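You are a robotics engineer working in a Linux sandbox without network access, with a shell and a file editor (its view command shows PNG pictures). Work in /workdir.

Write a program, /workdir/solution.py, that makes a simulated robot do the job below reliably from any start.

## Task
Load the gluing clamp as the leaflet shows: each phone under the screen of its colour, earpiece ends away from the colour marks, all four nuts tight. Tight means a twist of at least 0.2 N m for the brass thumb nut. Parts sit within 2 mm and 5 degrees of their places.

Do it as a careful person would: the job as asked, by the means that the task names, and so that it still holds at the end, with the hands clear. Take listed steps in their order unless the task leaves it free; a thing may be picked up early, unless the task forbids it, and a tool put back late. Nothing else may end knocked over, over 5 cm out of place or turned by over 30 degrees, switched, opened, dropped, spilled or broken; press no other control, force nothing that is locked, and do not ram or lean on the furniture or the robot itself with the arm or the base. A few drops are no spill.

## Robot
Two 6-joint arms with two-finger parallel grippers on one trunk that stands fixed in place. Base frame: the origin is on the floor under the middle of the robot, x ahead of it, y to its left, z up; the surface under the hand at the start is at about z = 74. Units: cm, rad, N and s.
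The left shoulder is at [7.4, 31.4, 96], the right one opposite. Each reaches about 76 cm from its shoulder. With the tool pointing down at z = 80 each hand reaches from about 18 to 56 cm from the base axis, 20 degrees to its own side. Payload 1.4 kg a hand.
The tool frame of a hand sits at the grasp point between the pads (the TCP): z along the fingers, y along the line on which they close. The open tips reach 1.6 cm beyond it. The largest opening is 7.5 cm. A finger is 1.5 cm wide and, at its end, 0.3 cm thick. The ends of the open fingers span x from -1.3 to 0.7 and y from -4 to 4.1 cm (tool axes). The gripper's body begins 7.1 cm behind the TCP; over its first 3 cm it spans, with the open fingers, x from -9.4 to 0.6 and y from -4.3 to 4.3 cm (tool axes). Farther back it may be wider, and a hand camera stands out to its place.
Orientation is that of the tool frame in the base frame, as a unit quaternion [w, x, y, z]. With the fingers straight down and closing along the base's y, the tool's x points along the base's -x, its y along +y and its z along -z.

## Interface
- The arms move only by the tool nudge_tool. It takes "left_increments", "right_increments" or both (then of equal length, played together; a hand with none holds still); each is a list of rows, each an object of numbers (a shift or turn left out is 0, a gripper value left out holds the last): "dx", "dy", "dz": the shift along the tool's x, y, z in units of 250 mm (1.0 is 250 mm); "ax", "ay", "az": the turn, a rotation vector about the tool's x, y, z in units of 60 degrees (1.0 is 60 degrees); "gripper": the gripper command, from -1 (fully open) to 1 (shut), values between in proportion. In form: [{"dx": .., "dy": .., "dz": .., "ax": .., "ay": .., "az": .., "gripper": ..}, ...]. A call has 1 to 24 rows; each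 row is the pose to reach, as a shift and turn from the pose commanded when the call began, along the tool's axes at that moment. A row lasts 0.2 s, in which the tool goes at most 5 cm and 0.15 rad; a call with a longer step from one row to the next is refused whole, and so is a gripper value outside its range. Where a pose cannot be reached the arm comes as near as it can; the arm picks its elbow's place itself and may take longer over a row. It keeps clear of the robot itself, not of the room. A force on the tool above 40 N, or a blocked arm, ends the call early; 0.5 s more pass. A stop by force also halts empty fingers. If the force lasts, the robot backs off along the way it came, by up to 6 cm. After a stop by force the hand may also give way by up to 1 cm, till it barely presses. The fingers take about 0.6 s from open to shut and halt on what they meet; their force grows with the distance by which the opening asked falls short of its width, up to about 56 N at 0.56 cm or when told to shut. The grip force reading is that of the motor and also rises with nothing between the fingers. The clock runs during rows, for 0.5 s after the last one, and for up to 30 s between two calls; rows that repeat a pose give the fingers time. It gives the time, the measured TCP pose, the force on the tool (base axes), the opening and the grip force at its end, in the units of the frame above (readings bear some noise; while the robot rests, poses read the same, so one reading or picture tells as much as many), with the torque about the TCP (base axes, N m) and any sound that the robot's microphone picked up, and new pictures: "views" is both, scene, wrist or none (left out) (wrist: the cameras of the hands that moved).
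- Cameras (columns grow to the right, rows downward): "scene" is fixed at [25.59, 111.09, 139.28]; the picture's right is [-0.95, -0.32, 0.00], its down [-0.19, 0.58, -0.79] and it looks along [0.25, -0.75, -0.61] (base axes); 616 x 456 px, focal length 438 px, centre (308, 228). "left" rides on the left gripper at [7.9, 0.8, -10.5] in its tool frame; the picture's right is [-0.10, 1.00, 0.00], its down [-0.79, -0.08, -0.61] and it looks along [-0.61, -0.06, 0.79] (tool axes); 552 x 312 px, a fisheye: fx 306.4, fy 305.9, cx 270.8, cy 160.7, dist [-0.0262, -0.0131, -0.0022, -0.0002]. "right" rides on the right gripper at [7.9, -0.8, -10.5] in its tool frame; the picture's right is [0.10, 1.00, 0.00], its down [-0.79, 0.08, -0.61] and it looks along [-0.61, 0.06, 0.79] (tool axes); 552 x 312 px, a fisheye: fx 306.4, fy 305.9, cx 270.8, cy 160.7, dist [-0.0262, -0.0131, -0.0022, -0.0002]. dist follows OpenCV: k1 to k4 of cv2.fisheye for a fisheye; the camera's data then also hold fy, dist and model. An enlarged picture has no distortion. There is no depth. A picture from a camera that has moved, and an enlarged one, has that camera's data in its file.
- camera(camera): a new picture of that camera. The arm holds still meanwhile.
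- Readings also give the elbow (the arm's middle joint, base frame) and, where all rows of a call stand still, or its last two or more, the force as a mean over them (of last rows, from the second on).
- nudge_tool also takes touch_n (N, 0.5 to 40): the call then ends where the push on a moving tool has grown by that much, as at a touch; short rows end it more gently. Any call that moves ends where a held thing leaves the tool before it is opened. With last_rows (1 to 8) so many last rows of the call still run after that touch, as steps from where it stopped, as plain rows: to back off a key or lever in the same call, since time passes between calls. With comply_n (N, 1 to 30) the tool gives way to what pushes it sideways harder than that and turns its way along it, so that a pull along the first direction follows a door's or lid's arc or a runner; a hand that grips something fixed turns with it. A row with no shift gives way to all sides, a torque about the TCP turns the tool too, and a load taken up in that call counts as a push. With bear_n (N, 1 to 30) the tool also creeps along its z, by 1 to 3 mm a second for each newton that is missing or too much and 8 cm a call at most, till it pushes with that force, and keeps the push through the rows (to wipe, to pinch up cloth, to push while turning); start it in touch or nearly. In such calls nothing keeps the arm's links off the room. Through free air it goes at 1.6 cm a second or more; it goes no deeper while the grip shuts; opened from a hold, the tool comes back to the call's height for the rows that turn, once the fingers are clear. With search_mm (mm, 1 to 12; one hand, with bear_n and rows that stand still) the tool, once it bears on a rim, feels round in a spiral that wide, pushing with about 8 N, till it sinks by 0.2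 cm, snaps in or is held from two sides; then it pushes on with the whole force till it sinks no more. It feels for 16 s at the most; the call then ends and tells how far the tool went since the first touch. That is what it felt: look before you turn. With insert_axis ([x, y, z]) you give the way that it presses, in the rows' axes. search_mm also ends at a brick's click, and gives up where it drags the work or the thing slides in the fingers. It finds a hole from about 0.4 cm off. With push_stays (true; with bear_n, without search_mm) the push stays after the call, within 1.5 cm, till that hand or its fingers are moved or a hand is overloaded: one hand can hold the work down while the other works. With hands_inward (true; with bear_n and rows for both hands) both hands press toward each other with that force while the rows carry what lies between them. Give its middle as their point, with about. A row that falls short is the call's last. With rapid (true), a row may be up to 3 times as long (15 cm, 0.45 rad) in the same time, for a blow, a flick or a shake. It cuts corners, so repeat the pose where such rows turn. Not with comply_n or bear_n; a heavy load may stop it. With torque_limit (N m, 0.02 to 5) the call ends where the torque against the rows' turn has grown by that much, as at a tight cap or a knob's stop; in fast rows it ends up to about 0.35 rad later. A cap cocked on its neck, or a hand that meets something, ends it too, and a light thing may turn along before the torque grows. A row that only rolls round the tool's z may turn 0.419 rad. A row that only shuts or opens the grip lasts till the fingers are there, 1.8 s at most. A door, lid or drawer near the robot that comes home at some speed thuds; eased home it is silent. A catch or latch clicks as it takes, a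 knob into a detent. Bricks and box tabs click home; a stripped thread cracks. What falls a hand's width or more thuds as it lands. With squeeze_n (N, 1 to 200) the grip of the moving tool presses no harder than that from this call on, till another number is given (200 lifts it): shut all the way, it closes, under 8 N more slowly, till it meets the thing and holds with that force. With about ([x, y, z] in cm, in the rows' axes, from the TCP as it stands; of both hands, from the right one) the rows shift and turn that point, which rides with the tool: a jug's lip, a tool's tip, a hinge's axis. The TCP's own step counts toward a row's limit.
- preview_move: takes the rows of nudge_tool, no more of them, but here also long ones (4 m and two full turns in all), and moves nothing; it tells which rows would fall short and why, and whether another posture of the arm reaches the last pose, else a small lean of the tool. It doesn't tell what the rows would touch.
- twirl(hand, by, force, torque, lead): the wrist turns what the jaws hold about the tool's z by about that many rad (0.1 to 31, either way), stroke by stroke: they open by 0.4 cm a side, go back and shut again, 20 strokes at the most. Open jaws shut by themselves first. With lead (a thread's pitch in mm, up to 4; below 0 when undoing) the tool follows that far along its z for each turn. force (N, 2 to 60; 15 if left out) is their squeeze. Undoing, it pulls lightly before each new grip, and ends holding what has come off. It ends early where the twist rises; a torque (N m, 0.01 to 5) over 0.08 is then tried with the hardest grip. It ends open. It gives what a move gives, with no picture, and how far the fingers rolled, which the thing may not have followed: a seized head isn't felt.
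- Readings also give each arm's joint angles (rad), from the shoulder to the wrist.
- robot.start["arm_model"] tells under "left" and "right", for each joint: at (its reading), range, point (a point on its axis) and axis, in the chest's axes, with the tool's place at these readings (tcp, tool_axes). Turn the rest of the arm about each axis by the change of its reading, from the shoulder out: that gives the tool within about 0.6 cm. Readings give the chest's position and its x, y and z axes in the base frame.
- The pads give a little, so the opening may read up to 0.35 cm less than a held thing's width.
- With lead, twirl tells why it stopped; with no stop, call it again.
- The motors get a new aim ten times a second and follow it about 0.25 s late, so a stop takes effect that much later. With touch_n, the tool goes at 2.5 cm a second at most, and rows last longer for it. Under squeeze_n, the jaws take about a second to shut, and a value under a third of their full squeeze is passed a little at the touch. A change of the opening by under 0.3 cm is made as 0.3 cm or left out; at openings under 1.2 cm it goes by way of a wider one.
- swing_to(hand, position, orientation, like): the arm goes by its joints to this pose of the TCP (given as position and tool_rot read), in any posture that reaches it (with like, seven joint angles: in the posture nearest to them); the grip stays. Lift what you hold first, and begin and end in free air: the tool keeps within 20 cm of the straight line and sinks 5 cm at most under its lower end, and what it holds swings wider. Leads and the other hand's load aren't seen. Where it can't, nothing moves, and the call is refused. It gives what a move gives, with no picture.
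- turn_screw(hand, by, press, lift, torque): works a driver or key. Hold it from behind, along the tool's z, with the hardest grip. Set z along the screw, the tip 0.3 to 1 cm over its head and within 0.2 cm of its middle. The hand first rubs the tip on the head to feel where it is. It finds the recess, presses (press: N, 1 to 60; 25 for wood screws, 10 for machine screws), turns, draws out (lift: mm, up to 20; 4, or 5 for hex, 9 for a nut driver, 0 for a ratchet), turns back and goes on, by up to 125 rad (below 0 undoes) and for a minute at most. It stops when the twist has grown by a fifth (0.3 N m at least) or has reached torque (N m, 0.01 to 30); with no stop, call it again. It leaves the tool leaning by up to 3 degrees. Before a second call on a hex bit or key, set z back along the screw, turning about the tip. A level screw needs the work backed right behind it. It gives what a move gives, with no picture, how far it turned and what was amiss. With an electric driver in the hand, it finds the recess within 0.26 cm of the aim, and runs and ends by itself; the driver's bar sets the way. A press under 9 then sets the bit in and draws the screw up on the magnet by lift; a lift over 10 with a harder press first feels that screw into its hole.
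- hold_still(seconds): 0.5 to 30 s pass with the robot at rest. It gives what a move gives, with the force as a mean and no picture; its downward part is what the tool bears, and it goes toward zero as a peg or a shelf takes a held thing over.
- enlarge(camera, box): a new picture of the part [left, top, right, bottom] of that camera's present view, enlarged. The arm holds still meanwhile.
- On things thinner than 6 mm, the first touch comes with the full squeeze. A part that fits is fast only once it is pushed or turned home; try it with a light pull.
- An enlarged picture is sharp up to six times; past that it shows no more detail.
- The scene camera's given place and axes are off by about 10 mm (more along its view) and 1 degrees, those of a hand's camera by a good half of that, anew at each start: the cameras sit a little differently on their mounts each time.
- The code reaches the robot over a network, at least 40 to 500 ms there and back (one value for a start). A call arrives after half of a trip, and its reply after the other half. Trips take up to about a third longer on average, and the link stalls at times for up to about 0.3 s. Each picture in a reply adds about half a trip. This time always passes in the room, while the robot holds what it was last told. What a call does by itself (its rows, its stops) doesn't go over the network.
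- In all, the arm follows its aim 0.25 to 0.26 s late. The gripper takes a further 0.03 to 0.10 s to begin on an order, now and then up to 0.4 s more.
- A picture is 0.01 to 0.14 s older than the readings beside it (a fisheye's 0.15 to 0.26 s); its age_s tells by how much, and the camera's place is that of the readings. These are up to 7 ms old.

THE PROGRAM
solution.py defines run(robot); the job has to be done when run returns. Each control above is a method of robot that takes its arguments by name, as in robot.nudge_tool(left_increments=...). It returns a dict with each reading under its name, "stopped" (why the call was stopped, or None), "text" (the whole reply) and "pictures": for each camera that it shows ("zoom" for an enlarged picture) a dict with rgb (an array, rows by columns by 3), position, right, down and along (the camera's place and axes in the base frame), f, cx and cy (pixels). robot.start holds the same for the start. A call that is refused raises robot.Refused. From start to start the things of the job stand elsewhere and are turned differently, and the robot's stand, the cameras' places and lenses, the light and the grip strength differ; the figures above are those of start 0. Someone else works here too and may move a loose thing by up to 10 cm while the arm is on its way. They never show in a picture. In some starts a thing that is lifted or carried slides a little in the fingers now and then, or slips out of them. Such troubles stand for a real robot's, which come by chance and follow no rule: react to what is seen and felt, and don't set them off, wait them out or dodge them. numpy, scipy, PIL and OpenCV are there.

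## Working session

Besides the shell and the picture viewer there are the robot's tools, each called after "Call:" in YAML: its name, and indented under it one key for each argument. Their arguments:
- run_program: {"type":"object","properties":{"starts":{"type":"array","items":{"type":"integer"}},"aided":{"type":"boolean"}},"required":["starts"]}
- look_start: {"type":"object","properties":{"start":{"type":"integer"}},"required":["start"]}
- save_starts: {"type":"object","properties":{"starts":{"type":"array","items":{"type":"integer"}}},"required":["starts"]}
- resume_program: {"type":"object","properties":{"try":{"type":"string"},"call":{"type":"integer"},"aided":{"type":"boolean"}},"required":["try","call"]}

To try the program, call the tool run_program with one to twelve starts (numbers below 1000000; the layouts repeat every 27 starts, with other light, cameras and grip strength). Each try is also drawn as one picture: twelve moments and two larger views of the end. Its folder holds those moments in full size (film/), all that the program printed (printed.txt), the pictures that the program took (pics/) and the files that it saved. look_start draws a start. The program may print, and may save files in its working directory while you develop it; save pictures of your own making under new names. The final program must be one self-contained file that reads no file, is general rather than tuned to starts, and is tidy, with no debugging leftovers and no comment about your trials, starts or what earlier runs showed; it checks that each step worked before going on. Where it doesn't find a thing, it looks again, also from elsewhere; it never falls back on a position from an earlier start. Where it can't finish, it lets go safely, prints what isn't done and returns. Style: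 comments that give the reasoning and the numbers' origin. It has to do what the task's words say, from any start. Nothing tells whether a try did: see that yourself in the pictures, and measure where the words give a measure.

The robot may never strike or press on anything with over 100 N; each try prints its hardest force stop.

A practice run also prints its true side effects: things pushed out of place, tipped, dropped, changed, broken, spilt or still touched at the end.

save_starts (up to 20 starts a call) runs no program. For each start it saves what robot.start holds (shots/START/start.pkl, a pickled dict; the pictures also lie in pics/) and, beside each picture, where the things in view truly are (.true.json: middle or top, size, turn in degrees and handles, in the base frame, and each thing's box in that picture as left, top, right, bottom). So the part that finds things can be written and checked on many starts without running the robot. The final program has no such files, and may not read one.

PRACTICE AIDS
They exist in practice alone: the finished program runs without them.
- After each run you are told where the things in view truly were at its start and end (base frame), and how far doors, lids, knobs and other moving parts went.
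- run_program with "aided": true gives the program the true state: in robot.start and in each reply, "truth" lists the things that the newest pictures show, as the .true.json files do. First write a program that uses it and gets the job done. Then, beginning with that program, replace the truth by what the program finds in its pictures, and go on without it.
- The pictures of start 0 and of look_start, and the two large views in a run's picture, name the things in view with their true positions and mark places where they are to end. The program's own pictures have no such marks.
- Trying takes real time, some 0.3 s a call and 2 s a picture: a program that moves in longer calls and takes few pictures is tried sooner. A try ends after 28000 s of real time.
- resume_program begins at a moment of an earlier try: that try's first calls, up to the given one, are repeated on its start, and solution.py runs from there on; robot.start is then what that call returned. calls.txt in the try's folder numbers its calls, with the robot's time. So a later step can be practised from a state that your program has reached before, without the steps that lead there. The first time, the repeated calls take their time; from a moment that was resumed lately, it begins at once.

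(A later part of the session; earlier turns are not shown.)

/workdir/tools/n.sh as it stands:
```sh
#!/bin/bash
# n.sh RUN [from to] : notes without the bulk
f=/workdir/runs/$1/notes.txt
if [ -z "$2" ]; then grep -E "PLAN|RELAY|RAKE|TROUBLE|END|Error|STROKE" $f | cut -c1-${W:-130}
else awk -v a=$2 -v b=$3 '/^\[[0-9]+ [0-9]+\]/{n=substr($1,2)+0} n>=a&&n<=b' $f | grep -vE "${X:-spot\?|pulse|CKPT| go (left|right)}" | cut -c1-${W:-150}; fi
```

Call:
run_program:
  starts: [9,12,11,4,2,6,13,3,7,0,10,8]

```text
start 9: the program ran to its end; ended at 2779 s after 1552 calls; force stops 0; side effects: none; picture: runs/028_start9/film.png
truly, at the start (base frame, cm): gluing clamp bed middle [51.7, 30.0, 77.6], turned -90.0 degrees; open white phone middle [37.1, 60.0, 74.8], turned -90.0 degrees; white replacement screen middle [37.1, 9.0, 75.4], turned -90.0 degrees; orange foam pad middle [58.7, 72.4, 74.8], turned 40.0 degrees; black platen middle [53.3, 9.0, 74.8], turned -90.0 degrees; open gold phone middle [37.1, 51.0, 74.8], turned -90.0 degrees; gold replacement screen middle [37.1, -9.0, 75.4], turned -90.0 degrees; orange foam pad middle [53.3, 60.0, 74.8], turned -90.0 degrees; black platen middle [53.3, 0.0, 74.8], turned -90.0 degrees; open blue phone middle [37.1, 69.0, 74.8], turned -90.0 degrees; blue replacement screen middle [37.1, 0.0, 75.4], turned -90.0 degrees; orange foam pad middle [53.3, 51.0, 74.8], turned -90.0 degrees; black platen middle [53.6, -12.6, 74.8], turned -177.0 degrees; red clamp bar middle [39.5, 30.0, 74.9], turned -90.0 degrees; red clamp bar middle [34.9, 30.0, 74.9], turned -90.0 degrees; brass thumb nut middle [28.1, 12.6, 75.1], turned 18.0 degrees
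truly, at the end (base frame, cm): gluing clamp bed middle [51.6, 30.0, 77.6], turned -90.0 degrees; open white phone middle [51.6, 38.4, 76.2], turned -90.0 degrees; white replacement screen middle [51.6, 38.4, 76.6], turned -90.0 degrees; orange foam pad middle [51.6, 21.6, 77.1], turned 90.0 degrees; black platen middle [51.5, 38.4, 77.9], turned -90.0 degrees; open gold phone middle [51.6, 30.0, 76.2], turned -90.0 degrees; gold replacement screen middle [51.6, 30.0, 76.6], turned -90.0 degrees; orange foam pad middle [51.6, 30.0, 77.1], turned -90.0 degrees; black platen middle [51.6, 30.0, 77.9], turned -90.0 degrees; open blue phone middle [51.6, 21.6, 76.2], turned -90.0 degrees; blue replacement screen middle [51.6, 21.5, 76.6], turned -90.0 degrees; orange foam pad middle [51.6, 38.4, 77.1], turned -90.0 degrees; black platen middle [51.7, 21.5, 77.9], turned 90.0 degrees; red clamp bar middle [48.1, 30.0, 78.8], turned -90.0 degrees; red clamp bar middle [55.3, 30.0, 78.8], turned 90.0 degrees; brass thumb nut middle [55.2, 16.7, 80.0], turned -146.0 degrees
The clamp is loaded and all four nuts are tight.

start 12: the program ran to its end; ended at 2520 s after 1454 calls; force stops 0; side effects: none; picture: runs/028_start12/film.png
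truly, at the start (base frame, cm): gluing clamp bed middle [61.7, 15.0, 77.6], turned -90.0 degrees; open white phone middle [47.1, 45.0, 74.8], turned -90.0 degrees; white replacement screen middle [47.1, -6.0, 75.4], turned -90.0 degrees; orange foam pad middle [65.8, 59.9, 74.8], turned -131.0 degrees; black platen middle [63.3, -6.0, 74.8], turned -90.0 degrees; open gold phone middle [47.1, 36.0, 74.8], turned -90.0 degrees; gold replacement screen middle [47.1, -24.0, 75.4], turned -90.0 degrees; orange foam pad middle [63.3, 45.0, 74.8], turned -90.0 degrees; black platen middle [66.1, -14.4, 74.8], turned 94.0 degrees; open blue phone middle [47.1, 58.2, 74.8], turned 4.0 degrees; blue replacement screen middle [47.1, -15.0, 75.4], turned -90.0 degrees; orange foam pad middle [63.3, 36.0, 74.8], turned -90.0 degrees; black platen middle [54.4, -31.9, 74.7], turned -75.0 degrees; red clamp bar middle [49.5, 15.0, 74.9], turned -90.0 degrees; red clamp bar middle [44.9, 15.0, 74.9], turned -90.0 degrees; brass thumb nut middle [38.2, 28.2, 75.1], turned -99.0 degrees
truly, at the end (base frame, cm): gluing clamp bed middle [57.7, 16.4, 77.6], turned -85.0 degrees; open white phone middle [57.0, 24.7, 76.2], turned -85.0 degrees; orange foam pad middle [58.5, 8.0, 77.1], turned -85.0 degrees; black platen middle [57.0, 24.6, 77.9], turned -85.0 degrees; open gold phone middle [57.6, 16.4, 76.2], turned -85.0 degrees; gold replacement screen middle [57.6, 16.4, 76.6], turned -85.0 degrees; orange foam pad middle [57.6, 16.3, 77.1], turned -85.0 degrees; black platen middle [57.6, 16.3, 77.9], turned 94.0 degrees; open blue phone middle [58.4, 8.0, 76.2], turned -85.0 degrees; blue replacement screen middle [58.5, 8.0, 76.6], turned -85.0 degrees; orange foam pad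 middle [56.9, 24.8, 77.1], turned -85.0 degrees; black platen middle [58.4, 7.9, 77.9], turned -85.0 degrees; red clamp bar middle [54.1, 16.0, 78.8], turned -85.0 degrees; red clamp bar middle [61.3, 16.6, 78.8], turned -85.0 degrees; brass thumb nut middle [37.0, 28.2, 75.0], turned -98.0 degrees; brass thumb nut middle [59.4, 28.0, 80.5], turned 162.0 degrees
Trying again: the bed is not made out
Trying again: the nut was not where it had been seen
Trying again: the bed is not made out
Trying again: the nut does not lie between the fingers as planned
Trying again: the nut does not lie between the fingers as planned
Trying again: the nut does not lie between the fingers as planned
Not done: the bed is not made out. Not in place: nut, nut, nut; the nuts are not all tight.

start 11: the program ran to its end; ended at 3585 s after 1696 calls; force stops 0; side effects: none; picture: runs/028_start11/film.png
truly, at the start (base frame, cm): gluing clamp bed middle [51.7, 30.0, 77.6], turned -90.0 degrees; open white phone middle [39.3, 61.6, 74.8], turned 101.0 degrees; white replacement screen middle [37.1, 9.0, 75.4], turned -90.0 degrees; orange foam pad middle [47.2, 72.8, 74.8], turned -32.0 degrees; black platen middle [53.3, 9.0, 74.8], turned -90.0 degrees; open gold phone middle [34.8, 53.0, 74.8], turned 93.0 degrees; gold replacement screen middle [37.1, -9.0, 75.4], turned -90.0 degrees; orange foam pad middle [53.3, 60.0, 74.8], turned -90.0 degrees; black platen middle [58.0, 0.3, 74.8], turned -103.0 degrees; open blue phone middle [31.5, 72.4, 74.8], turned 76.0 degrees; blue replacement screen middle [37.1, 0.0, 75.4], turned -90.0 degrees; orange foam pad middle [53.3, 51.0, 74.8], turned -90.0 degrees; black platen middle [53.8, -18.4, 74.6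], turned 82.0 degrees; red clamp bar middle [39.5, 30.0, 74.9], turned -90.0 degrees; red clamp bar middle [34.9, 30.0, 74.9], turned -90.0 degrees; brass thumb nut middle [27.1, 41.0, 74.7], turned 155.0 degrees
truly, at the end (base frame, cm): gluing clamp bed middle [51.7, 29.9, 77.6], turned -90.0 degrees; open white phone middle [51.7, 38.4, 76.2], turned -90.0 degrees; white replacement screen middle [51.7, 38.4, 76.6], turned -90.0 degrees; orange foam pad middle [51.6, 21.5, 77.1], turned -90.0 degrees; black platen middle [51.7, 38.4, 77.9], turned -90.0 degrees; open gold phone middle [51.6, 29.9, 76.2], turned -90.0 degrees; gold replacement screen middle [51.7, 30.0, 76.6], turned -90.0 degrees; orange foam pad middle [51.6, 29.9, 77.1], turned -90.0 degrees; black platen middle [51.6, 30.0, 77.9], turned -90.0 degrees; open blue phone middle [51.6, 21.5, 76.2], turned -90.0 degrees; blue replacement screen middle [51.6, 21.5, 76.6], turned -90.0 degrees; orange foam pad middle [51.7, 38.3, 77.1], turned -90.0 degrees; black platen middle [51.7, 21.5, 77.9], turned 90.0 degrees; red clamp bar middle [48.1, 30.0, 78.8], turned -90.0 degrees; red clamp bar middle [55.3, 30.0, 78.8], turned -90.0 degrees; brass thumb nut middle [48.0, 16.6, 80.0], turned 113.0 degrees
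Trying again: the fingers missed the pad
Trying again: the left arm stopped: stopped in row 6 (left hand): the held thing left the tool; the commanded pose is now the measured one
Trying again: the bed is not made out
Trying again: the left arm stopped: stopped in row 5 (left hand): the held thing left the tool; the commanded pose is now the measured one
Trying again: the bed is not made out
The clamp is loaded and all four nuts are tight.

start 4: the program ran to its end; ended at 3208 s after 1635 calls; force stops 0; side effects: none; picture: runs/028_start4/film.png
truly, at the start (base frame, cm): gluing clamp bed middle [56.7, 20.0, 77.6], turned -90.0 degrees; open white phone middle [36.6, 48.3, 74.8], turned 90.0 degrees; white replacement screen middle [42.1, -1.0, 75.4], turned -90.0 degrees; orange foam pad middle [58.3, 59.0, 74.8], turned -90.0 degrees; black platen middle [58.3, -1.0, 74.8], turned -90.0 degrees; open gold phone middle [42.1, 41.0, 74.8], turned -90.0 degrees; gold replacement screen middle [42.1, -19.0, 75.4], turned -90.0 degrees; orange foam pad middle [58.3, 50.0, 74.8], turned -90.0 degrees; black platen middle [65.0, -11.1, 74.8], turned -85.0 degrees; open blue phone middle [37.0, 64.2, 74.8], turned 158.0 degrees; blue replacement screen middle [42.1, -10.0, 75.4], turned -90.0 degrees; orange foam pad middle [58.3, 41.0, 74.8], turned -90.0 degrees; black platen middle [51.9, -20.8, 74.8], turned 16.0 degrees; red clamp bar middle [44.5, 20.0, 74.9], turned -90.0 degrees; red clamp bar middle [39.9, 20.0, 74.9], turned -90.0 degrees; brass thumb nut middle [32.0, 31.8, 74.7], turned 42.0 degrees
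truly, at the end (base frame, cm): gluing clamp bed middle [56.7, 19.9, 77.6], turned -90.0 degrees; open white phone middle [56.7, 28.3, 76.2], turned -90.0 degrees; orange foam pad middle [56.8, 11.5, 77.1], turned -90.0 degrees; black platen middle [56.6, 28.3, 77.9], turned -90.0 degrees; open gold phone middle [56.7, 19.9, 76.2], turned -90.0 degrees; gold replacement screen middle [56.8, 20.0, 76.6], turned -90.0 degrees; orange foam pad middle [56.7, 20.0, 77.1], turned -90.0 degrees; black platen middle [56.8, 19.9, 77.9], turned -90.0 degrees; open blue phone middle [56.7, 11.5, 76.2], turned -90.0 degrees; blue replacement screen middle [56.7, 11.5, 76.6], turned -90.0 degrees; orange foam pad middle [56.6, 28.3, 77.1], turned -90.0 degrees; black platen middle [56.8, 11.5, 77.9], turned -90.0 degrees; red clamp bar middle [53.2, 19.9, 78.8], turned -90.0 degrees; red clamp bar middle [60.2, 19.9, 78.8], turned -90.0 degrees; brass thumb nut middle [53.1, 33.2, 80.1], turned 25.0 degrees; brass thumb nut middle [53.1, 6.6, 80.0], turned -123.0 degrees
Trying again: the fingers missed the white screen
Trying again: the fingers did not get down beside the pad
Trying again: the bed is not made out
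Trying again: the nut was not where it had been seen
The clamp is loaded and all four nuts are tight.

start 2: the program ran to its end; ended at 3447 s after 2006 calls; force stops 0; side effects: none; picture: runs/028_start2/film.png
truly, at the start (base frame, cm): gluing clamp bed middle [56.7, 20.0, 77.6], turned -90.0 degrees; open white phone middle [42.1, 50.0, 74.8], turned -90.0 degrees; white replacement screen middle [42.1, -1.0, 75.4], turned -90.0 degrees; orange foam pad middle [55.1, 64.1, 74.8], turned 28.0 degrees; black platen middle [58.3, -1.0, 74.8], turned -90.0 degrees; open gold phone middle [42.1, 41.0, 74.8], turned -90.0 degrees; gold replacement screen middle [42.1, -19.0, 75.4], turned -90.0 degrees; orange foam pad middle [58.3, 50.0, 74.8], turned -90.0 degrees; black platen middle [58.3, -10.0, 74.8], turned -90.0 degrees; open blue phone middle [42.1, 59.0, 74.8], turned -90.0 degrees; blue replacement screen middle [42.1, -10.0, 75.4], turned -90.0 degrees; orange foam pad middle [58.3, 41.0, 74.8], turned -90.0 degrees; black platen middle [54.9, -27.2, 74.7], turned 11.0 degrees; red clamp bar middle [44.5, 20.0, 74.9], turned -90.0 degrees; red clamp bar middle [39.9, 20.0, 74.9], turned -90.0 degrees; brass thumb nut middle [35.2, 33.0, 75.1], turned -120.0 degrees
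truly, at the end (base frame, cm): gluing clamp bed middle [56.7, 19.9, 77.6], turned -90.0 degrees; open white phone middle [56.7, 28.3, 76.2], turned -90.0 degrees; white replacement screen middle [56.6, 28.3, 76.6], turned -90.0 degrees; orange foam pad middle [56.8, 11.5, 77.1], turned 90.0 degrees; black platen middle [56.6, 28.3, 77.9], turned -90.0 degrees; open gold phone middle [56.7, 20.0, 76.2], turned -90.0 degrees; gold replacement screen middle [56.7, 20.0, 76.6], turned -90.0 degrees; orange foam pad middle [56.8, 20.0, 77.1], turned -90.0 degrees; black platen middle [56.7, 19.9, 77.9], turned -90.0 degrees; open blue phone middle [56.7, 11.5, 76.2], turned -90.0 degrees; blue replacement screen middle [56.7, 11.6, 76.6], turned -90.0 degrees; orange foam pad middle [56.7, 28.3, 77.1], turned -90.0 degrees; black platen middle [56.7, 11.6, 77.9], turned -90.0 degrees; red clamp bar middle [53.1, 20.0, 78.8], turned -90.0 degrees; red clamp bar middle [60.3, 20.0, 78.8], turned -90.0 degrees; brass thumb nut middle [60.3, 6.6, 80.0], turned -51.0 degrees
Trying again: the white phone does not lie between the fingers as planned
Trying again: the left arm stopped: ["row 14 (row 14: the arm can't take that pose from this posture; short by 2.8 cm and 0.07 rad)"]
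The clamp is loaded and all four nuts are tight.

start 6: the program ran to its end; ended at 2923 s after 1690 calls; force stops 0; side effects: none; picture: runs/028_start6/film.png
truly, at the start (base frame, cm): gluing clamp bed middle [56.7, 15.0, 77.6], turned -90.0 degrees; open white phone middle [42.1, 45.0, 74.8], turned -90.0 degrees; white replacement screen middle [42.1, -6.0, 75.4], turned -90.0 degrees; orange foam pad middle [57.5, 58.8, 74.8], turned -164.0 degrees; black platen middle [58.3, -6.0, 74.8], turned -90.0 degrees; open gold phone middle [42.1, 36.0, 74.8], turned -90.0 degrees; gold replacement screen middle [42.1, -24.0, 75.4], turned -90.0 degrees; orange foam pad middle [58.3, 45.0, 74.8], turned -90.0 degrees; black platen middle [64.8, -14.4, 74.8], turned 98.0 degrees; open blue phone middle [44.0, 59.7, 74.8], turned 108.0 degrees; blue replacement screen middle [42.1, -15.0, 75.4], turned -90.0 degrees; orange foam pad middle [58.3, 36.0, 74.8], turned -90.0 degrees; black platen middle [62.3, -29.4, 74.8], turned -4.0 degrees; red clamp bar middle [44.5, 15.0, 74.9], turned -90.0 degrees; red clamp bar middle [39.9, 15.0, 74.9], turned -90.0 degrees; brass thumb nut middle [32.1, 38.5, 74.9], turned 172.0 degrees
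truly, at the end (base frame, cm): gluing clamp bed middle [56.7, 15.0, 77.6], turned -90.0 degrees; open white phone middle [56.6, 23.4, 76.2], turned -90.0 degrees; white replacement screen middle [56.6, 23.4, 76.6], turned -90.0 degrees; orange foam pad middle [56.8, 6.6, 77.1], turned 90.0 degrees; black platen middle [56.7, 23.4, 77.9], turned -90.0 degrees; open gold phone middle [56.7, 15.0, 76.2], turned -90.0 degrees; gold replacement screen middle [56.7, 14.9, 76.6], turned -90.0 degrees; orange foam pad middle [56.7, 14.9, 77.1], turned -90.0 degrees; black platen middle [56.7, 15.0, 77.9], turned 90.0 degrees; open blue phone middle [56.7, 6.6, 76.2], turned -90.0 degrees; blue replacement screen middle [56.7, 6.6, 76.6], turned -90.0 degrees; orange foam pad middle [56.7, 23.4, 77.1], turned -90.0 degrees; black platen middle [56.7, 6.6, 77.9], turned -90.0 degrees; red clamp bar middle [53.1, 15.0, 78.8], turned -90.0 degrees; red clamp bar middle [60.3, 14.9, 78.8], turned -90.0 degrees; brass thumb nut middle [53.1, 1.7, 80.0], turned 129.0 degrees
Trying again: the bed is not made out
The clamp is loaded and all four nuts are tight.

start 13: the program ran to its end; ended at 2640 s after 1472 calls; force stops 0; side effects: none; picture: runs/028_start13/film.png
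truly, at the start (base frame, cm): gluing clamp bed middle [56.7, 25.0, 77.6], turned -90.0 degrees; open white phone middle [36.1, 54.0, 74.8], turned -100.0 degrees; white replacement screen middle [42.1, 4.0, 75.4], turned -90.0 degrees; orange foam pad middle [59.3, 67.2, 74.8], turned 37.0 degrees; black platen middle [58.3, 4.0, 74.8], turned -90.0 degrees; open gold phone middle [42.1, 46.0, 74.8], turned -90.0 degrees; gold replacement screen middle [42.1, -14.0, 75.4], turned -90.0 degrees; orange foam pad middle [58.3, 55.0, 74.8], turned -90.0 degrees; black platen middle [58.3, -5.0, 74.8], turned -90.0 degrees; open blue phone middle [42.3, 68.0, 74.8], turned 55.0 degrees; blue replacement screen middle [42.1, -5.0, 75.4], turned -90.0 degrees; orange foam pad middle [58.3, 46.0, 74.8], turned -90.0 degrees; black platen middle [58.3, -22.0, 74.7], turned 40.0 degrees; red clamp bar middle [44.5, 25.0, 74.9], turned -90.0 degrees; red clamp bar middle [39.9, 25.0, 74.9], turned -90.0 degrees; brass thumb nut middle [35.6, 33.7, 75.1], turned -25.0 degrees
truly, at the end (base frame, cm): gluing clamp bed middle [56.7, 25.0, 77.6], turned -90.0 degrees; open white phone middle [56.6, 33.3, 76.2], turned -90.0 degrees; white replacement screen middle [56.6, 33.3, 76.6], turned -90.0 degrees; orange foam pad middle [56.8, 16.6, 77.1], turned 90.0 degrees; black platen middle [56.6, 33.3, 77.9], turned -90.0 degrees; open gold phone middle [56.7, 25.0, 76.2], turned -90.0 degrees; gold replacement screen middle [56.7, 25.0, 76.6], turned -90.0 degrees; orange foam pad middle [56.7, 24.9, 77.1], turned -90.0 degrees; black platen middle [56.7, 25.0, 77.9], turned -90.0 degrees; open blue phone middle [56.7, 16.6, 76.2], turned -90.0 degrees; blue replacement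 screen middle [56.7, 16.6, 76.6], turned -90.0 degrees; orange foam pad middle [56.7, 33.4, 77.1], turned -90.0 degrees; black platen middle [56.7, 16.5, 77.9], turned 90.0 degrees; red clamp bar middle [53.1, 25.0, 78.8], turned -90.0 degrees; red clamp bar middle [60.3, 24.9, 78.8], turned 90.0 degrees; brass thumb nut middle [53.1, 38.3, 80.1], turned 69.0 degrees
The clamp is loaded and all four nuts are tight.

start 3: the program ran to its end; ended at 1739 s after 936 calls; force stops 0; side effects: none; picture: runs/028_start3/film.png
truly, at the start (base frame, cm): gluing clamp bed middle [51.7, 20.0, 77.6], turned -90.0 degrees; open white phone middle [37.1, 50.0, 74.8], turned -90.0 degrees; white replacement screen middle [37.1, -1.0, 75.4], turned -90.0 degrees; orange foam pad middle [53.3, 61.9, 74.8], turned 111.0 degrees; black platen middle [47.5, -11.8, 74.8], turned -158.0 degrees; open gold phone middle [37.1, 41.0, 74.8], turned -90.0 degrees; gold replacement screen middle [37.1, -19.0, 75.4], turned -90.0 degrees; orange foam pad middle [53.3, 50.0, 74.8], turned -90.0 degrees; black platen middle [60.0, -12.2, 74.8], turned -156.0 degrees; open blue phone middle [31.1, 65.5, 74.8], turned -50.0 degrees; blue replacement screen middle [37.1, -10.0, 75.4], turned -90.0 degrees; orange foam pad middle [53.3, 41.0, 74.8], turned -90.0 degrees; black platen middle [53.4, -26.1, 74.7], turned 179.0 degrees; red clamp bar middle [39.5, 20.0, 74.9], turned -90.0 degrees; red clamp bar middle [34.9, 20.0, 74.9], turned -90.0 degrees; brass thumb nut middle [27.0, 28.5, 75.0], turned 84.0 degrees
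truly, at the end (base frame, cm): gluing clamp bed middle [51.7, 20.0, 77.6], turned -90.0 degrees; open white phone middle [51.7, 28.4, 76.2], turned -90.0 degrees; white replacement screen middle [51.7, 28.4, 76.6], turned -90.0 degrees; orange foam pad middle [51.8, 11.6, 77.1], turned 90.0 degrees; black platen middle [51.7, 20.0, 77.9], turned -90.0 degrees; open gold phone middle [51.8, 20.0, 76.2], turned -90.0 degrees; gold replacement screen middle [51.8, 20.0, 76.6], turned -90.0 degrees; orange foam pad middle [51.7, 20.0, 77.1], turned -90.0 degrees; black platen middle [51.7, 11.6, 77.9], turned -90.0 degrees; open blue phone middle [51.7, 11.6, 76.2], turned -90.0 degrees; blue replacement screen middle [51.7, 11.5, 76.6], turned -90.0 degrees; orange foam pad middle [51.7, 28.4, 77.1], turned -90.0 degrees; black platen middle [51.7, 28.4, 77.9], turned 90.0 degrees; red clamp bar middle [48.1, 20.1, 78.8], turned -90.0 degrees; red clamp bar middle [34.9, 20.7, 74.9], turned -90.0 degrees; brass thumb nut middle [27.0, 28.5, 75.0], turned 84.0 degrees
Trying again: the fingers missed the gold screen
Trying again: the platen was not where it had been seen
Trying again: the platen does not lie between the fingers as planned
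Trying again: the bed is not made out
Trying again: the bed is not made out
Trying again: the bed is not made out
Trying again: the bed is not made out
Trying again: the bed is not made out
Trying again: the bed is not made out
Not done: the bed is not made out. Not in place: bar, nut, nut, nut, nut; the nuts are not all tight.

start 7: the program ran to its end; ended at 2878 s after 1521 calls; force stops 0; side effects: none; picture: runs/028_start7/film.png
truly, at the start (base frame, cm): gluing clamp bed middle [51.7, 20.0, 77.6], turned -90.0 degrees; open white phone middle [37.1, 50.0, 74.8], turned -90.0 degrees; white replacement screen middle [37.1, -1.0, 75.4], turned -90.0 degrees; orange foam pad middle [55.4, 61.7, 74.8], turned 54.0 degrees; black platen middle [53.3, -1.0, 74.8], turned -90.0 degrees; open gold phone middle [37.1, 41.0, 74.8], turned -90.0 degrees; gold replacement screen middle [37.1, -19.0, 75.4], turned -90.0 degrees; orange foam pad middle [53.3, 50.0, 74.8], turned -90.0 degrees; black platen middle [48.1, -12.0, 74.8], turned 149.0 degrees; open blue phone middle [36.8, 64.0, 74.8], turned 135.0 degrees; blue replacement screen middle [37.1, -10.0, 75.4], turned -90.0 degrees; orange foam pad middle [53.3, 41.0, 74.8], turned -90.0 degrees; black platen middle [57.2, -25.7, 74.7], turned 99.0 degrees; red clamp bar middle [39.5, 20.0, 74.9], turned -90.0 degrees; red clamp bar middle [34.9, 20.0, 74.9], turned -90.0 degrees; brass thumb nut middle [30.0, 33.6, 75.1], turned -163.0 degrees
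truly, at the end (base frame, cm): gluing clamp bed middle [51.6, 20.0, 77.6], turned -90.0 degrees; open white phone middle [51.6, 28.4, 76.2], turned -90.0 degrees; white replacement screen middle [51.6, 28.4, 76.6], turned -90.0 degrees; orange foam pad middle [51.6, 11.6, 77.1], turned 90.0 degrees; black platen middle [51.6, 28.4, 77.9], turned -90.0 degrees; open gold phone middle [51.7, 20.0, 76.2], turned -90.0 degrees; gold replacement screen middle [51.7, 20.0, 76.6], turned -90.0 degrees; orange foam pad middle [51.7, 19.9, 77.1], turned -90.0 degrees; black platen middle [51.7, 20.1, 77.9], turned 90.0 degrees; open blue phone middle [51.7, 11.6, 76.2], turned -90.0 degrees; blue replacement screen middle [51.7, 11.6, 76.6], turned -90.0 degrees; black platen middle [51.7, 11.6, 77.9], turned 90.0 degrees; red clamp bar middle [48.1, 20.0, 78.8], turned -90.0 degrees; red clamp bar middle [55.2, 20.0, 78.8], turned -90.0 degrees; brass thumb nut middle [55.2, 6.7, 80.0], turned -76.0 degrees; brass thumb nut middle [55.2, 33.3, 80.0], turned 75.0 degrees
Trying again: the left arm stopped: stopped in row 11 (left hand): the held thing left the tool; the commanded pose is now the measured one
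Trying again: the left arm stopped: stopped in row 9 (left hand): the held thing left the tool; the commanded pose is now the measured one
The clamp is loaded and all four nuts are tight.

start 0: the program ran to its end; ended at 2699 s after 1480 calls; force stops 0; side effects: none; picture: runs/028_start0/film.png
truly, at the start (base frame, cm): gluing clamp bed middle [51.7, 30.0, 77.6], turned -90.0 degrees; open white phone middle [35.2, 60.7, 74.8], turned 94.0 degrees; white replacement screen middle [37.1, 9.0, 75.4], turned -90.0 degrees; orange foam pad middle [53.3, 69.0, 74.8], turned -90.0 degrees; black platen middle [53.3, 9.0, 74.8], turned -90.0 degrees; open gold phone middle [37.1, 51.0, 74.8], turned -90.0 degrees; gold replacement screen middle [37.1, -9.0, 75.4], turned -90.0 degrees; orange foam pad middle [49.4, 59.3, 74.8], turned -102.0 degrees; black platen middle [59.9, -4.4, 74.8], turned 83.0 degrees; open blue phone middle [35.8, 73.0, 74.8], turned -110.0 degrees; blue replacement screen middle [37.1, 0.0, 75.4], turned -90.0 degrees; orange foam pad middle [53.3, 51.0, 74.8], turned -90.0 degrees; black platen middle [54.3, -18.8, 74.6], turned 160.0 degrees; red clamp bar middle [39.5, 30.0, 74.9], turned -90.0 degrees; red clamp bar middle [34.9, 30.0, 74.9], turned -90.0 degrees; brass thumb nut middle [28.2, 40.0, 75.1], turned -109.0 degrees
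truly, at the end (base frame, cm): gluing clamp bed middle [51.6, 30.0, 77.6], turned -90.0 degrees; open white phone middle [51.6, 38.4, 76.2], turned -90.0 degrees; white replacement screen middle [51.5, 38.4, 76.6], turned -90.0 degrees; orange foam pad middle [51.6, 21.6, 77.1], turned -90.0 degrees; black platen middle [51.5, 38.4, 77.9], turned -90.0 degrees; open gold phone middle [51.6, 30.0, 76.2], turned -90.0 degrees; gold replacement screen middle [51.6, 30.0, 76.6], turned -90.0 degrees; orange foam pad middle [51.7, 30.0, 77.1], turned -90.0 degrees; black platen middle [51.6, 30.0, 77.9], turned 90.0 degrees; open blue phone middle [51.6, 21.6, 76.2], turned -90.0 degrees; blue replacement screen middle [51.6, 21.6, 76.6], turned -90.0 degrees; orange foam pad middle [51.6, 38.4, 77.1], turned -90.0 degrees; black platen middle [51.6, 21.5, 77.9], turned -90.0 degrees; red clamp bar middle [48.0, 29.9, 78.8], turned -90.0 degrees; red clamp bar middle [55.3, 30.0, 78.8], turned -90.0 degrees; brass thumb nut middle [48.0, 43.3, 80.1], turned -45.0 degrees
The clamp is loaded and all four nuts are tight.

start 10: the program ran to its end; ended at 2884 s after 1533 calls; force stops 0; side effects: none; picture: runs/028_start10/film.png
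truly, at the start (base frame, cm): gluing clamp bed middle [51.7, 25.0, 77.6], turned -90.0 degrees; open white phone middle [30.9, 54.5, 74.8], turned -92.0 degrees; white replacement screen middle [37.1, 4.0, 75.4], turned -90.0 degrees; orange foam pad middle [57.9, 65.0, 74.8], turned 173.0 degrees; black platen middle [53.3, 4.0, 74.8], turned -90.0 degrees; open gold phone middle [37.1, 46.0, 74.8], turned -90.0 degrees; gold replacement screen middle [37.1, -14.0, 75.4], turned -90.0 degrees; orange foam pad middle [53.3, 55.0, 74.8], turned -90.0 degrees; black platen middle [53.3, -5.0, 74.8], turned -90.0 degrees; open blue phone middle [46.9, 69.6, 74.8], turned 179.0 degrees; blue replacement screen middle [37.1, -5.0, 75.4], turned -90.0 degrees; orange foam pad middle [53.3, 46.0, 74.8], turned -90.0 degrees; black platen middle [54.6, -17.1, 74.8], turned 81.0 degrees; red clamp bar middle [39.5, 25.0, 74.9], turned -90.0 degrees; red clamp bar middle [34.9, 25.0, 74.9], turned -90.0 degrees; brass thumb nut middle [29.4, 66.0, 75.1], turned -133.0 degrees
truly, at the end (base frame, cm): gluing clamp bed middle [51.7, 25.0, 77.6], turned -90.0 degrees; open white phone middle [51.7, 33.5, 76.2], turned -90.0 degrees; white replacement screen middle [51.7, 33.4, 76.6], turned -90.0 degrees; orange foam pad middle [51.8, 16.6, 77.1], turned 90.0 degrees; black platen middle [51.8, 33.5, 77.9], turned -90.0 degrees; open gold phone middle [51.8, 25.1, 76.2], turned -90.0 degrees; gold replacement screen middle [51.8, 25.1, 76.6], turned -90.0 degrees; orange foam pad middle [51.8, 25.1, 77.1], turned -90.0 degrees; black platen middle [51.8, 25.0, 77.9], turned -90.0 degrees; open blue phone middle [51.7, 16.6, 76.2], turned -90.0 degrees; blue replacement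 screen middle [51.7, 16.6, 76.6], turned -90.0 degrees; black platen middle [51.8, 16.6, 77.9], turned 90.0 degrees; red clamp bar middle [48.2, 25.0, 78.8], turned -90.0 degrees; red clamp bar middle [55.4, 25.1, 78.8], turned -90.0 degrees; brass thumb nut middle [55.4, 38.3, 80.0], turned 69.0 degrees; brass thumb nut middle [48.1, 11.7, 80.0], turned -15.0 degrees
Trying again: the blue phone was not where it had been seen
Trying again: the left arm stopped: stopped in row 6 (left hand): the held thing left the tool; the commanded pose is now the measured one
Trying again: the nut was not where it had been seen
The clamp is loaded and all four nuts are tight.

start 8: the program ran to its end; ended at 2868 s after 1554 calls; force stops 0; side effects: none; picture: runs/028_start8/film.png
truly, at the start (base frame, cm): gluing clamp bed middle [56.7, 25.0, 77.6], turned -90.0 degrees; open white phone middle [42.1, 55.0, 74.8], turned -90.0 degrees; white replacement screen middle [42.1, 4.0, 75.4], turned -90.0 degrees; orange foam pad middle [58.3, 64.0, 74.8], turned -90.0 degrees; black platen middle [58.3, 4.0, 74.8], turned -90.0 degrees; open gold phone middle [44.1, 46.7, 74.8], turned -99.0 degrees; gold replacement screen middle [42.1, -14.0, 75.4], turned -90.0 degrees; orange foam pad middle [58.3, 55.0, 74.8], turned -90.0 degrees; black platen middle [58.3, -5.0, 74.8], turned -90.0 degrees; open blue phone middle [44.0, 69.3, 74.8], turned 162.0 degrees; blue replacement screen middle [42.1, -5.0, 75.4], turned -90.0 degrees; orange foam pad middle [58.3, 46.0, 74.8], turned -90.0 degrees; black platen middle [52.7, -18.8, 74.8], turned 144.0 degrees; red clamp bar middle [44.5, 25.0, 74.9], turned -90.0 degrees; red clamp bar middle [39.9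, 25.0, 74.9], turned -90.0 degrees; brass thumb nut middle [34.3, 39.1, 75.1], turned 167.0 degrees
truly, at the end (base frame, cm): gluing clamp bed middle [56.6, 25.0, 77.6], turned -90.0 degrees; open white phone middle [56.6, 33.3, 76.2], turned -90.0 degrees; white replacement screen middle [56.7, 33.3, 76.6], turned -90.0 degrees; orange foam pad middle [56.7, 16.6, 77.1], turned -90.0 degrees; black platen middle [56.6, 33.3, 77.9], turned -90.0 degrees; open gold phone middle [56.6, 24.9, 76.2], turned -90.0 degrees; gold replacement screen middle [56.7, 24.9, 76.6], turned -90.0 degrees; orange foam pad middle [56.7, 25.0, 77.1], turned -90.0 degrees; black platen middle [56.7, 24.9, 77.9], turned -90.0 degrees; open blue phone middle [56.7, 16.6, 76.2], turned -90.0 degrees; blue replacement screen middle [56.7, 16.6, 76.6], turned -90.0 degrees; orange foam pad middle [56.7, 33.3, 77.1], turned -90.0 degrees; black platen middle [56.8, 16.5, 77.9], turned 90.0 degrees; red clamp bar middle [53.1, 25.0, 78.8], turned 90.0 degrees; red clamp bar middle [60.3, 24.9, 78.8], turned -90.0 degrees; brass thumb nut middle [53.1, 38.3, 80.1], turned -110.0 degrees
Trying again: the right arm stopped: stopped in row 13 (right hand): the held thing left the tool; the commanded pose is now the measured one
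Trying again: the left arm stopped: stopped in row 4 (left hand): the held thing left the tool; the commanded pose is now the measured one
Trying again: the bed is not made out
The clamp is loaded and all four nuts are tight.
```

```bash
cd /workdir; grep -n "TROUBLE\|CRASH\|END\|FELL" runs/028_start*/notes.txt | sed 's/runs.028_//; s/.notes.txt:[0-9]*:/ /' | cut -c1-130; for s in 3 12 11 4 6 8; do echo == $s; grep -B4 "TROUBLE the bed" runs/028_start$s/notes.txt | grep "  bed\|TROUBLE" | cut -c1-130; done
```

```text
start0 [1480 2699] END real 4687 cpu 244
start10 [138 346] TROUBLE the blue phone was not where it had been seen
start10 [532 996] TROUBLE the left arm stopped: stopped in row 6 (left hand): the held thing left the tool; the commanded pose is 
start10 [661 1211] TROUBLE the nut was not where it had been seen
start10 [1533 2884] END real 4870 cpu 251
start11 [377 810] TROUBLE the fingers missed the pad
start11 [575 1197] TROUBLE the left arm stopped: stopped in row 6 (left hand): the held thing left the tool; the commanded pose is
start11 [857 1746] TROUBLE the bed is not made out
start11 [879 1795] TROUBLE the left arm stopped: stopped in row 5 (left hand): the held thing left the tool; the commanded pose is
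start11 [943 1919] TROUBLE the bed is not made out
start11 [1696 3585] END real 5780 cpu 253
start12 [1147 1969] TROUBLE the bed is not made out
start12 [1174 2026] TROUBLE the nut was not where it had been seen
start12 [1344 2300] TROUBLE the bed is not made out
start12 [1370 2347] TROUBLE the nut does not lie between the fingers as planned
start12 [1381 2369] TROUBLE the nut does not lie between the fingers as planned
start12 [1391 2391] TROUBLE the nut does not lie between the fingers as planned
start12 [1437 2481] TROUBLE the bed is not made out
start12 [1454 2520] END real 3843 cpu 312
start13 [1472 2640] END real 4727 cpu 258
start2 [131 308] TROUBLE the white phone does not lie between the fingers as planned
start2 [888 1422] TROUBLE the left arm stopped: ["row 14 (row 14: the arm can't take that pose from this posture; short by 2.8 cm 
start2 [2006 3447] END real 5890 cpu 291
start3 [375 685] TROUBLE the fingers missed the gold screen
start3 [466 840] TROUBLE the platen was not where it had been seen
start3 [629 1176] TROUBLE the platen does not lie between the fingers as planned
start3 [898 1663] TROUBLE the bed is not made out
start3 [915 1701] TROUBLE the bed is not made out
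start3 [919 1708] TROUBLE the bed is not made out
start3 [923 1714] TROUBLE the bed is not made out
start3 [927 1720] TROUBLE the bed is not made out
start3 [931 1727] TROUBLE the bed is not made out
start3 [935 1734] TROUBLE the bed is not made out
start3 [936 1739] END real 2794 cpu 262
start4 [271 562] TROUBLE the fingers missed the white screen
start4 [445 847] TROUBLE the fingers did not get down beside the pad
start4 [774 1434] TROUBLE the bed is not made out
start4 [886 1644] TROUBLE the nut was not where it had been seen
start4 [1635 3208] END real 5301 cpu 247
start6 [779 1313] TROUBLE the bed is not made out
start6 [1690 2923] END real 4831 cpu 283
start7 [154 352] TROUBLE the left arm stopped: stopped in row 11 (left hand): the held thing left the tool; the commanded pose is 
start7 [231 478] TROUBLE the left arm stopped: stopped in row 9 (left hand): the held thing left the tool; the commanded pose is n
start7 [1521 2878] END real 4831 cpu 240
start8 [464 837] TROUBLE the right arm stopped: stopped in row 13 (right hand): the held thing left the tool; the commanded pose i
start8 [569 1017] TROUBLE the left arm stopped: stopped in row 4 (left hand): the held thing left the tool; the commanded pose is 
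start8 [735 1283] TROUBLE the bed is not made out
start8 [1554 2868] END real 4845 cpu 234
start9 [1552 2779] END real 4813 cpu 237
== 3
[897 1663]   bed 0.50 79 [ 0.02 -0.18 -0.05 -0.01 -0.00 -0.00] [0.06 0.10 0.20]
[898 1663]   bed 0.48 49 [ 0.10  1.43 -0.53  0.09 -0.01  0.03] [0.11 0.26 0.28]
[898 1663] TROUBLE the bed is not made out
[915 1701]   bed 0.30 152 [ 0.40  0.03  0.21 -0.00  0.01 -0.01] [0.03 0.03 0.06]
[915 1701] TROUBLE the bed is not made out
[919 1708]   bed 0.31 160 [ 0.42  0.02  0.30  0.00  0.01 -0.01] [0.02 0.03 0.05]
[919 1708] TROUBLE the bed is not made out
[923 1714]   bed 0.31 157 [ 0.39 -0.12  0.19 -0.00  0.01 -0.01] [0.03 0.03 0.07]
[923 1714] TROUBLE the bed is not made out
[927 1720]   bed 0.31 152 [ 0.38 -0.09  0.17 -0.00  0.01 -0.02] [0.03 0.03 0.07]
[927 1720] TROUBLE the bed is not made out
[931 1727]   bed 0.30 149 [ 0.41 -0.08  0.16 -0.00  0.00 -0.01] [0.03 0.03 0.07]
[931 1727] TROUBLE the bed is not made out
[935 1734]   bed 0.31 160 [ 0.37  0.06  0.32 -0.00  0.02 -0.01] [0.03 0.04 0.07]
[935 1734] TROUBLE the bed is not made out
== 12
[1146 1969]   bed 0.65 32 [ 0.15  0.12  0.13 -0.00 -0.00 -0.01] [0.31 0.05 0.15]
[1147 1969]   bed 0.75 38 [-0.07  0.12  0.23  0.00 -0.00 -0.01] [0.09 0.02 0.11]
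[1147 1969] TROUBLE the bed is not made out
[1343 2300]   bed 0.72 46 [-0.25 -0.10 -0.19  0.02  0.04  0.00] [0.07 0.13 0.15]
[1344 2300]   bed 0.59 38 [-0.03 -0.05  0.09 -0.00  0.00 -0.01] [0.09 0.10 0.10]
[1344 2300] TROUBLE the bed is not made out
[1436 2481]   bed 0.76 22 [ 0.04  1.05 -0.08  0.09  0.02 -0.01] [0.45 0.12 0.24]
[1437 2481]   bed 0.81 29 [-0.22 -0.17 -0.46 -0.00 -0.01 -0.01] [0.31 0.10 0.17]
[1437 2481] TROUBLE the bed is not made out
== 11
[856 1746]   bed 0.79 41 [-0.08  0.02 -0.07 -0.00  0.00 -0.00] [0.13 0.06 0.23]
[857 1746]   bed 0.80 37 [-0.07 -0.02 -0.02 -0.00 -0.00  0.00] [0.19 0.08 0.25]
[857 1746] TROUBLE the bed is not made out
[942 1919]   bed 0.82 49 [-0.10 -0.01 -0.01  0.00  0.01  0.00] [0.08 0.05 0.17]
[943 1919]   bed 0.78 38 [-0.08 -0.08 -0.20  0.01 -0.00  0.01] [0.10 0.07 0.23]
[943 1919] TROUBLE the bed is not made out
== 4
[773 1434]   bed 0.62 37 [-0.31  0.39  0.02  0.02  0.00  0.01] [0.25 0.06 0.14]
[774 1434]   bed 0.63 36 [-0.38  0.33  0.11  0.01  0.00  0.01] [0.31 0.08 0.18]
[774 1434] TROUBLE the bed is not made out
== 6
[778 1313]   bed 0.61 42 [ 0.10  0.47 -0.01  0.01 -0.00  0.00] [0.14 0.04 0.11]
[779 1313]   bed 0.56 41 [-0.05  0.50 -0.11  0.01 -0.00 -0.01] [0.07 0.03 0.08]
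[779 1313] TROUBLE the bed is not made out
== 8
[734 1283]   bed 0.67 37 [-0.33 -0.00 -0.15  0.02  0.05  0.03] [0.05 0.12 0.11]
[735 1283]   bed 0.77 20 [-0.05 -0.14  0.01 -0.00  0.01  0.02] [0.08 0.13 0.14]
[735 1283] TROUBLE the bed is not made out
```

```bash
cd /workdir && X='spot\?|pulse|hop' tools/n.sh 028_start3 815 920 | cut -c1-170 | grep -v "go left" | tail -62; python3 tools/ov.py 028_start3 3 1.0 897 898 915
```

```text
[841 1555]   bed 0.64 94 [ 0.02 -0.13 -0.06 -0.00 -0.01  0.00] [0.04 0.08 0.16]
[841 1555] miss [ 0.44 -0.03  1.16 -0.03 -0.41 -0.19]
[842 1558] lower 2.06 4.58 [-0.11 -0.12 -0.46 -0.00  0.01 -0.00] [-6.0, 1.7, 4.4]
[843 1563] wiggle 0.90 [ 0.07 -0.05  0.01 -0.11  0.35  0.01]
[844 1563]   held 0.96 0.99 183 [ 0.01 -0.20 -0.06 -0.02  0.01 -0.00] [0.02 0.24 0.05]
[844 1563]   bed 0.68 84 [-0.04 -0.06 -0.20 -0.00 -0.00 -0.00] [0.04 0.08 0.16]
[844 1563] miss [ 0.43 -0.18  0.84 -1.12  1.24 -0.38]
[845 1567] lower 1.86 4.35 [-0.04 -0.00 -0.07 -0.00  0.01 -0.00] [-7.0, 1.7, 5.1]
[847 1573] wiggle 1.60 [ 1.15 -0.63 -1.49 -1.28 -2.00  0.16]
[848 1573]   held 0.84 0.99 158 [ 0.01 -0.27 -0.05 -0.01  0.01 -0.00] [0.02 0.23 0.06]
[848 1573]   bed 0.77 92 [-0.19  0.27  0.12  0.00 -0.01  0.00] [0.03 0.08 0.14]
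[848 1573] miss [ 1.66 -1.45 -1.00 -3.38  0.55 -0.23]
[850 1577]   held 0.89 1.00 168 [-0.00  0.00 -0.03 -0.00 -0.00  0.00] [0.01 0.24 0.03]
[850 1577]   bed 0.80 109 [ 0.20 -0.05  0.18 -0.00 -0.01 -0.00] [0.03 0.09 0.15]
[850 1577] miss [ 1.68 -1.14  0.66 -3.68  0.45 -0.09]
[854 1583]   held 0.92 0.99 174 [ 0.00  0.06  0.01 -0.00  0.00  0.00] [0.01 0.24 0.04]
[854 1583]   bed 0.59 71 [ 0.12 -0.16 -0.33 -0.01 -0.00  0.00] [0.05 0.13 0.20]
[854 1583] miss [ 0.25  0.07  1.26  0.72 -0.67 -0.19]
[861 1593]   held 0.93 0.99 175 [-0.00  0.04  0.01 -0.00 -0.00 -0.00] [0.01 0.24 0.04]
[861 1593]   bed 0.58 69 [-0.04  0.73 -0.20  0.05 -0.01  0.01] [0.06 0.13 0.26]
[861 1593] miss [ 0.54 -0.42  1.54 -1.84 -0.79 -0.43]
[870 1604]   held 0.94 0.99 177 [-0.00  0.06 -0.01 -0.00 -0.01 -0.00] [0.02 0.24 0.06]
[870 1604]   bed 0.55 68 [ 0.10 -0.07 -0.32  0.00 -0.01 -0.00] [0.05 0.08 0.17]
[870 1604] miss [ 0.58 -0.07  1.84 -1.79 -0.20  0.21]
[871 1608] lower 2.74 5.30 [-0.10 -0.12 -0.52 -0.00  0.01 -0.00] [-6.6, 3.1, 7.0]
[872 1613] wiggle 0.90 [ 0.04  0.03  0.01 -0.04  0.27  0.08]
[873 1613]   held 0.95 1.00 180 [-0.00  0.26 -0.05 -0.03  0.00 -0.00] [0.02 0.23 0.06]
[873 1613]   bed 0.51 75 [-0.12 -0.23 -0.21  0.00 -0.01  0.00] [0.04 0.09 0.16]
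[873 1613] miss [ 0.72  0.01  1.39 -3.74  1.64  0.16]
[874 1616] lower 3.03 5.63 [-0.01 -0.05 -0.06  0.00  0.01 -0.00] [-6.1, 2.1, 8.2]
[876 1623] wiggle 1.60 [ 0.30 -0.23 -0.01 -0.51 -0.23  0.11]
[877 1623]   held 0.94 0.99 178 [ 0.01 -0.05  0.02  0.01  0.00 -0.00] [0.01 0.24 0.04]
[877 1623]   bed 0.62 78 [-0.01 -0.33 -0.09 -0.00 -0.01 -0.00] [0.04 0.07 0.15]
[877 1623] miss [ 1.07 -0.01  1.34 -3.59  2.17  0.12]
[879 1626]   held 0.95 0.99 179 [ 0.00 -0.07 -0.00  0.00  0.00 -0.00] [0.01 0.24 0.04]
[879 1626]   bed 0.62 85 [ 0.13 -0.07  0.01 -0.00 -0.02 -0.01] [0.04 0.07 0.14]
[879 1626] miss [ 1.18 -0.78  1.40 -3.34  3.04  0.31]
[888 1644]   held 0.96 0.99 176 [ 0.03 -0.25 -0.19 -0.04  0.00 -0.01] [0.01 0.23 0.04]
[888 1644]   bed 0.55 80 [ 0.19 -0.26 -0.28 -0.01 -0.01  0.01] [0.06 0.11 0.20]
[888 1644] miss [ 0.56 -0.26  1.78 -2.55 -1.18 -1.03]
[897 1663]   held 0.91 0.99 165 [ 0.02  0.13 -0.14 -0.05  0.00 -0.01] [0.01 0.22 0.04]
[897 1663]   bed 0.50 79 [ 0.02 -0.18 -0.05 -0.01 -0.00 -0.00] [0.06 0.10 0.20]
[898 1663]   bed 0.48 49 [ 0.10  1.43 -0.53  0.09 -0.01  0.03] [0.11 0.26 0.28]
[898 1663] TROUBLE the bed is not made out
[899 1668] carry at 82.52
[901 1672]   held 0.98 1.00 174 [ 0.00  0.03 -0.10 -0.01 -0.01 -0.01] [0.01 0.22 0.04]
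[905 1685] lower 0.81 3.12 [-0.35  0.16 -0.72  0.01  0.02 -0.00] [-2.4, 1.1, 2.7]
[908 1687]   spot bar 0.94 1.00 0.55 259 [-0.04  0.83  0.04 -0.00  0.01  0.01]
[908 1687] set down [-0.03  0.81  0.06 -0.03  0.27  0.12]
[911 1693] CKPT 911 4
[913 1698]   bed 0.27 116 [ 0.54 -0.12  0.05 -0.01  0.00  0.02] [0.03 0.03 0.07]
[913 1698] CKPT 913 4
[913 1698] far bar 0.01 8.83
[915 1701]   bed 0.30 152 [ 0.40  0.03  0.21 -0.00  0.01 -0.01] [0.03 0.03 0.06]
[915 1701] TROUBLE the bed is not made out
[915 1701] CKPT 915 4
[917 1704]   bed 0.28 120 [ 0.53 -0.08  0.00 -0.01 -0.01  0.02] [0.03 0.03 0.07]
[917 1704] CKPT 917 4
[917 1704] far bar 0.01 8.83
[919 1708]   bed 0.31 160 [ 0.42  0.02  0.30  0.00  0.01 -0.01] [0.02 0.03 0.05]
[919 1708] TROUBLE the bed is not made out
[919 1708] CKPT 919 4
```

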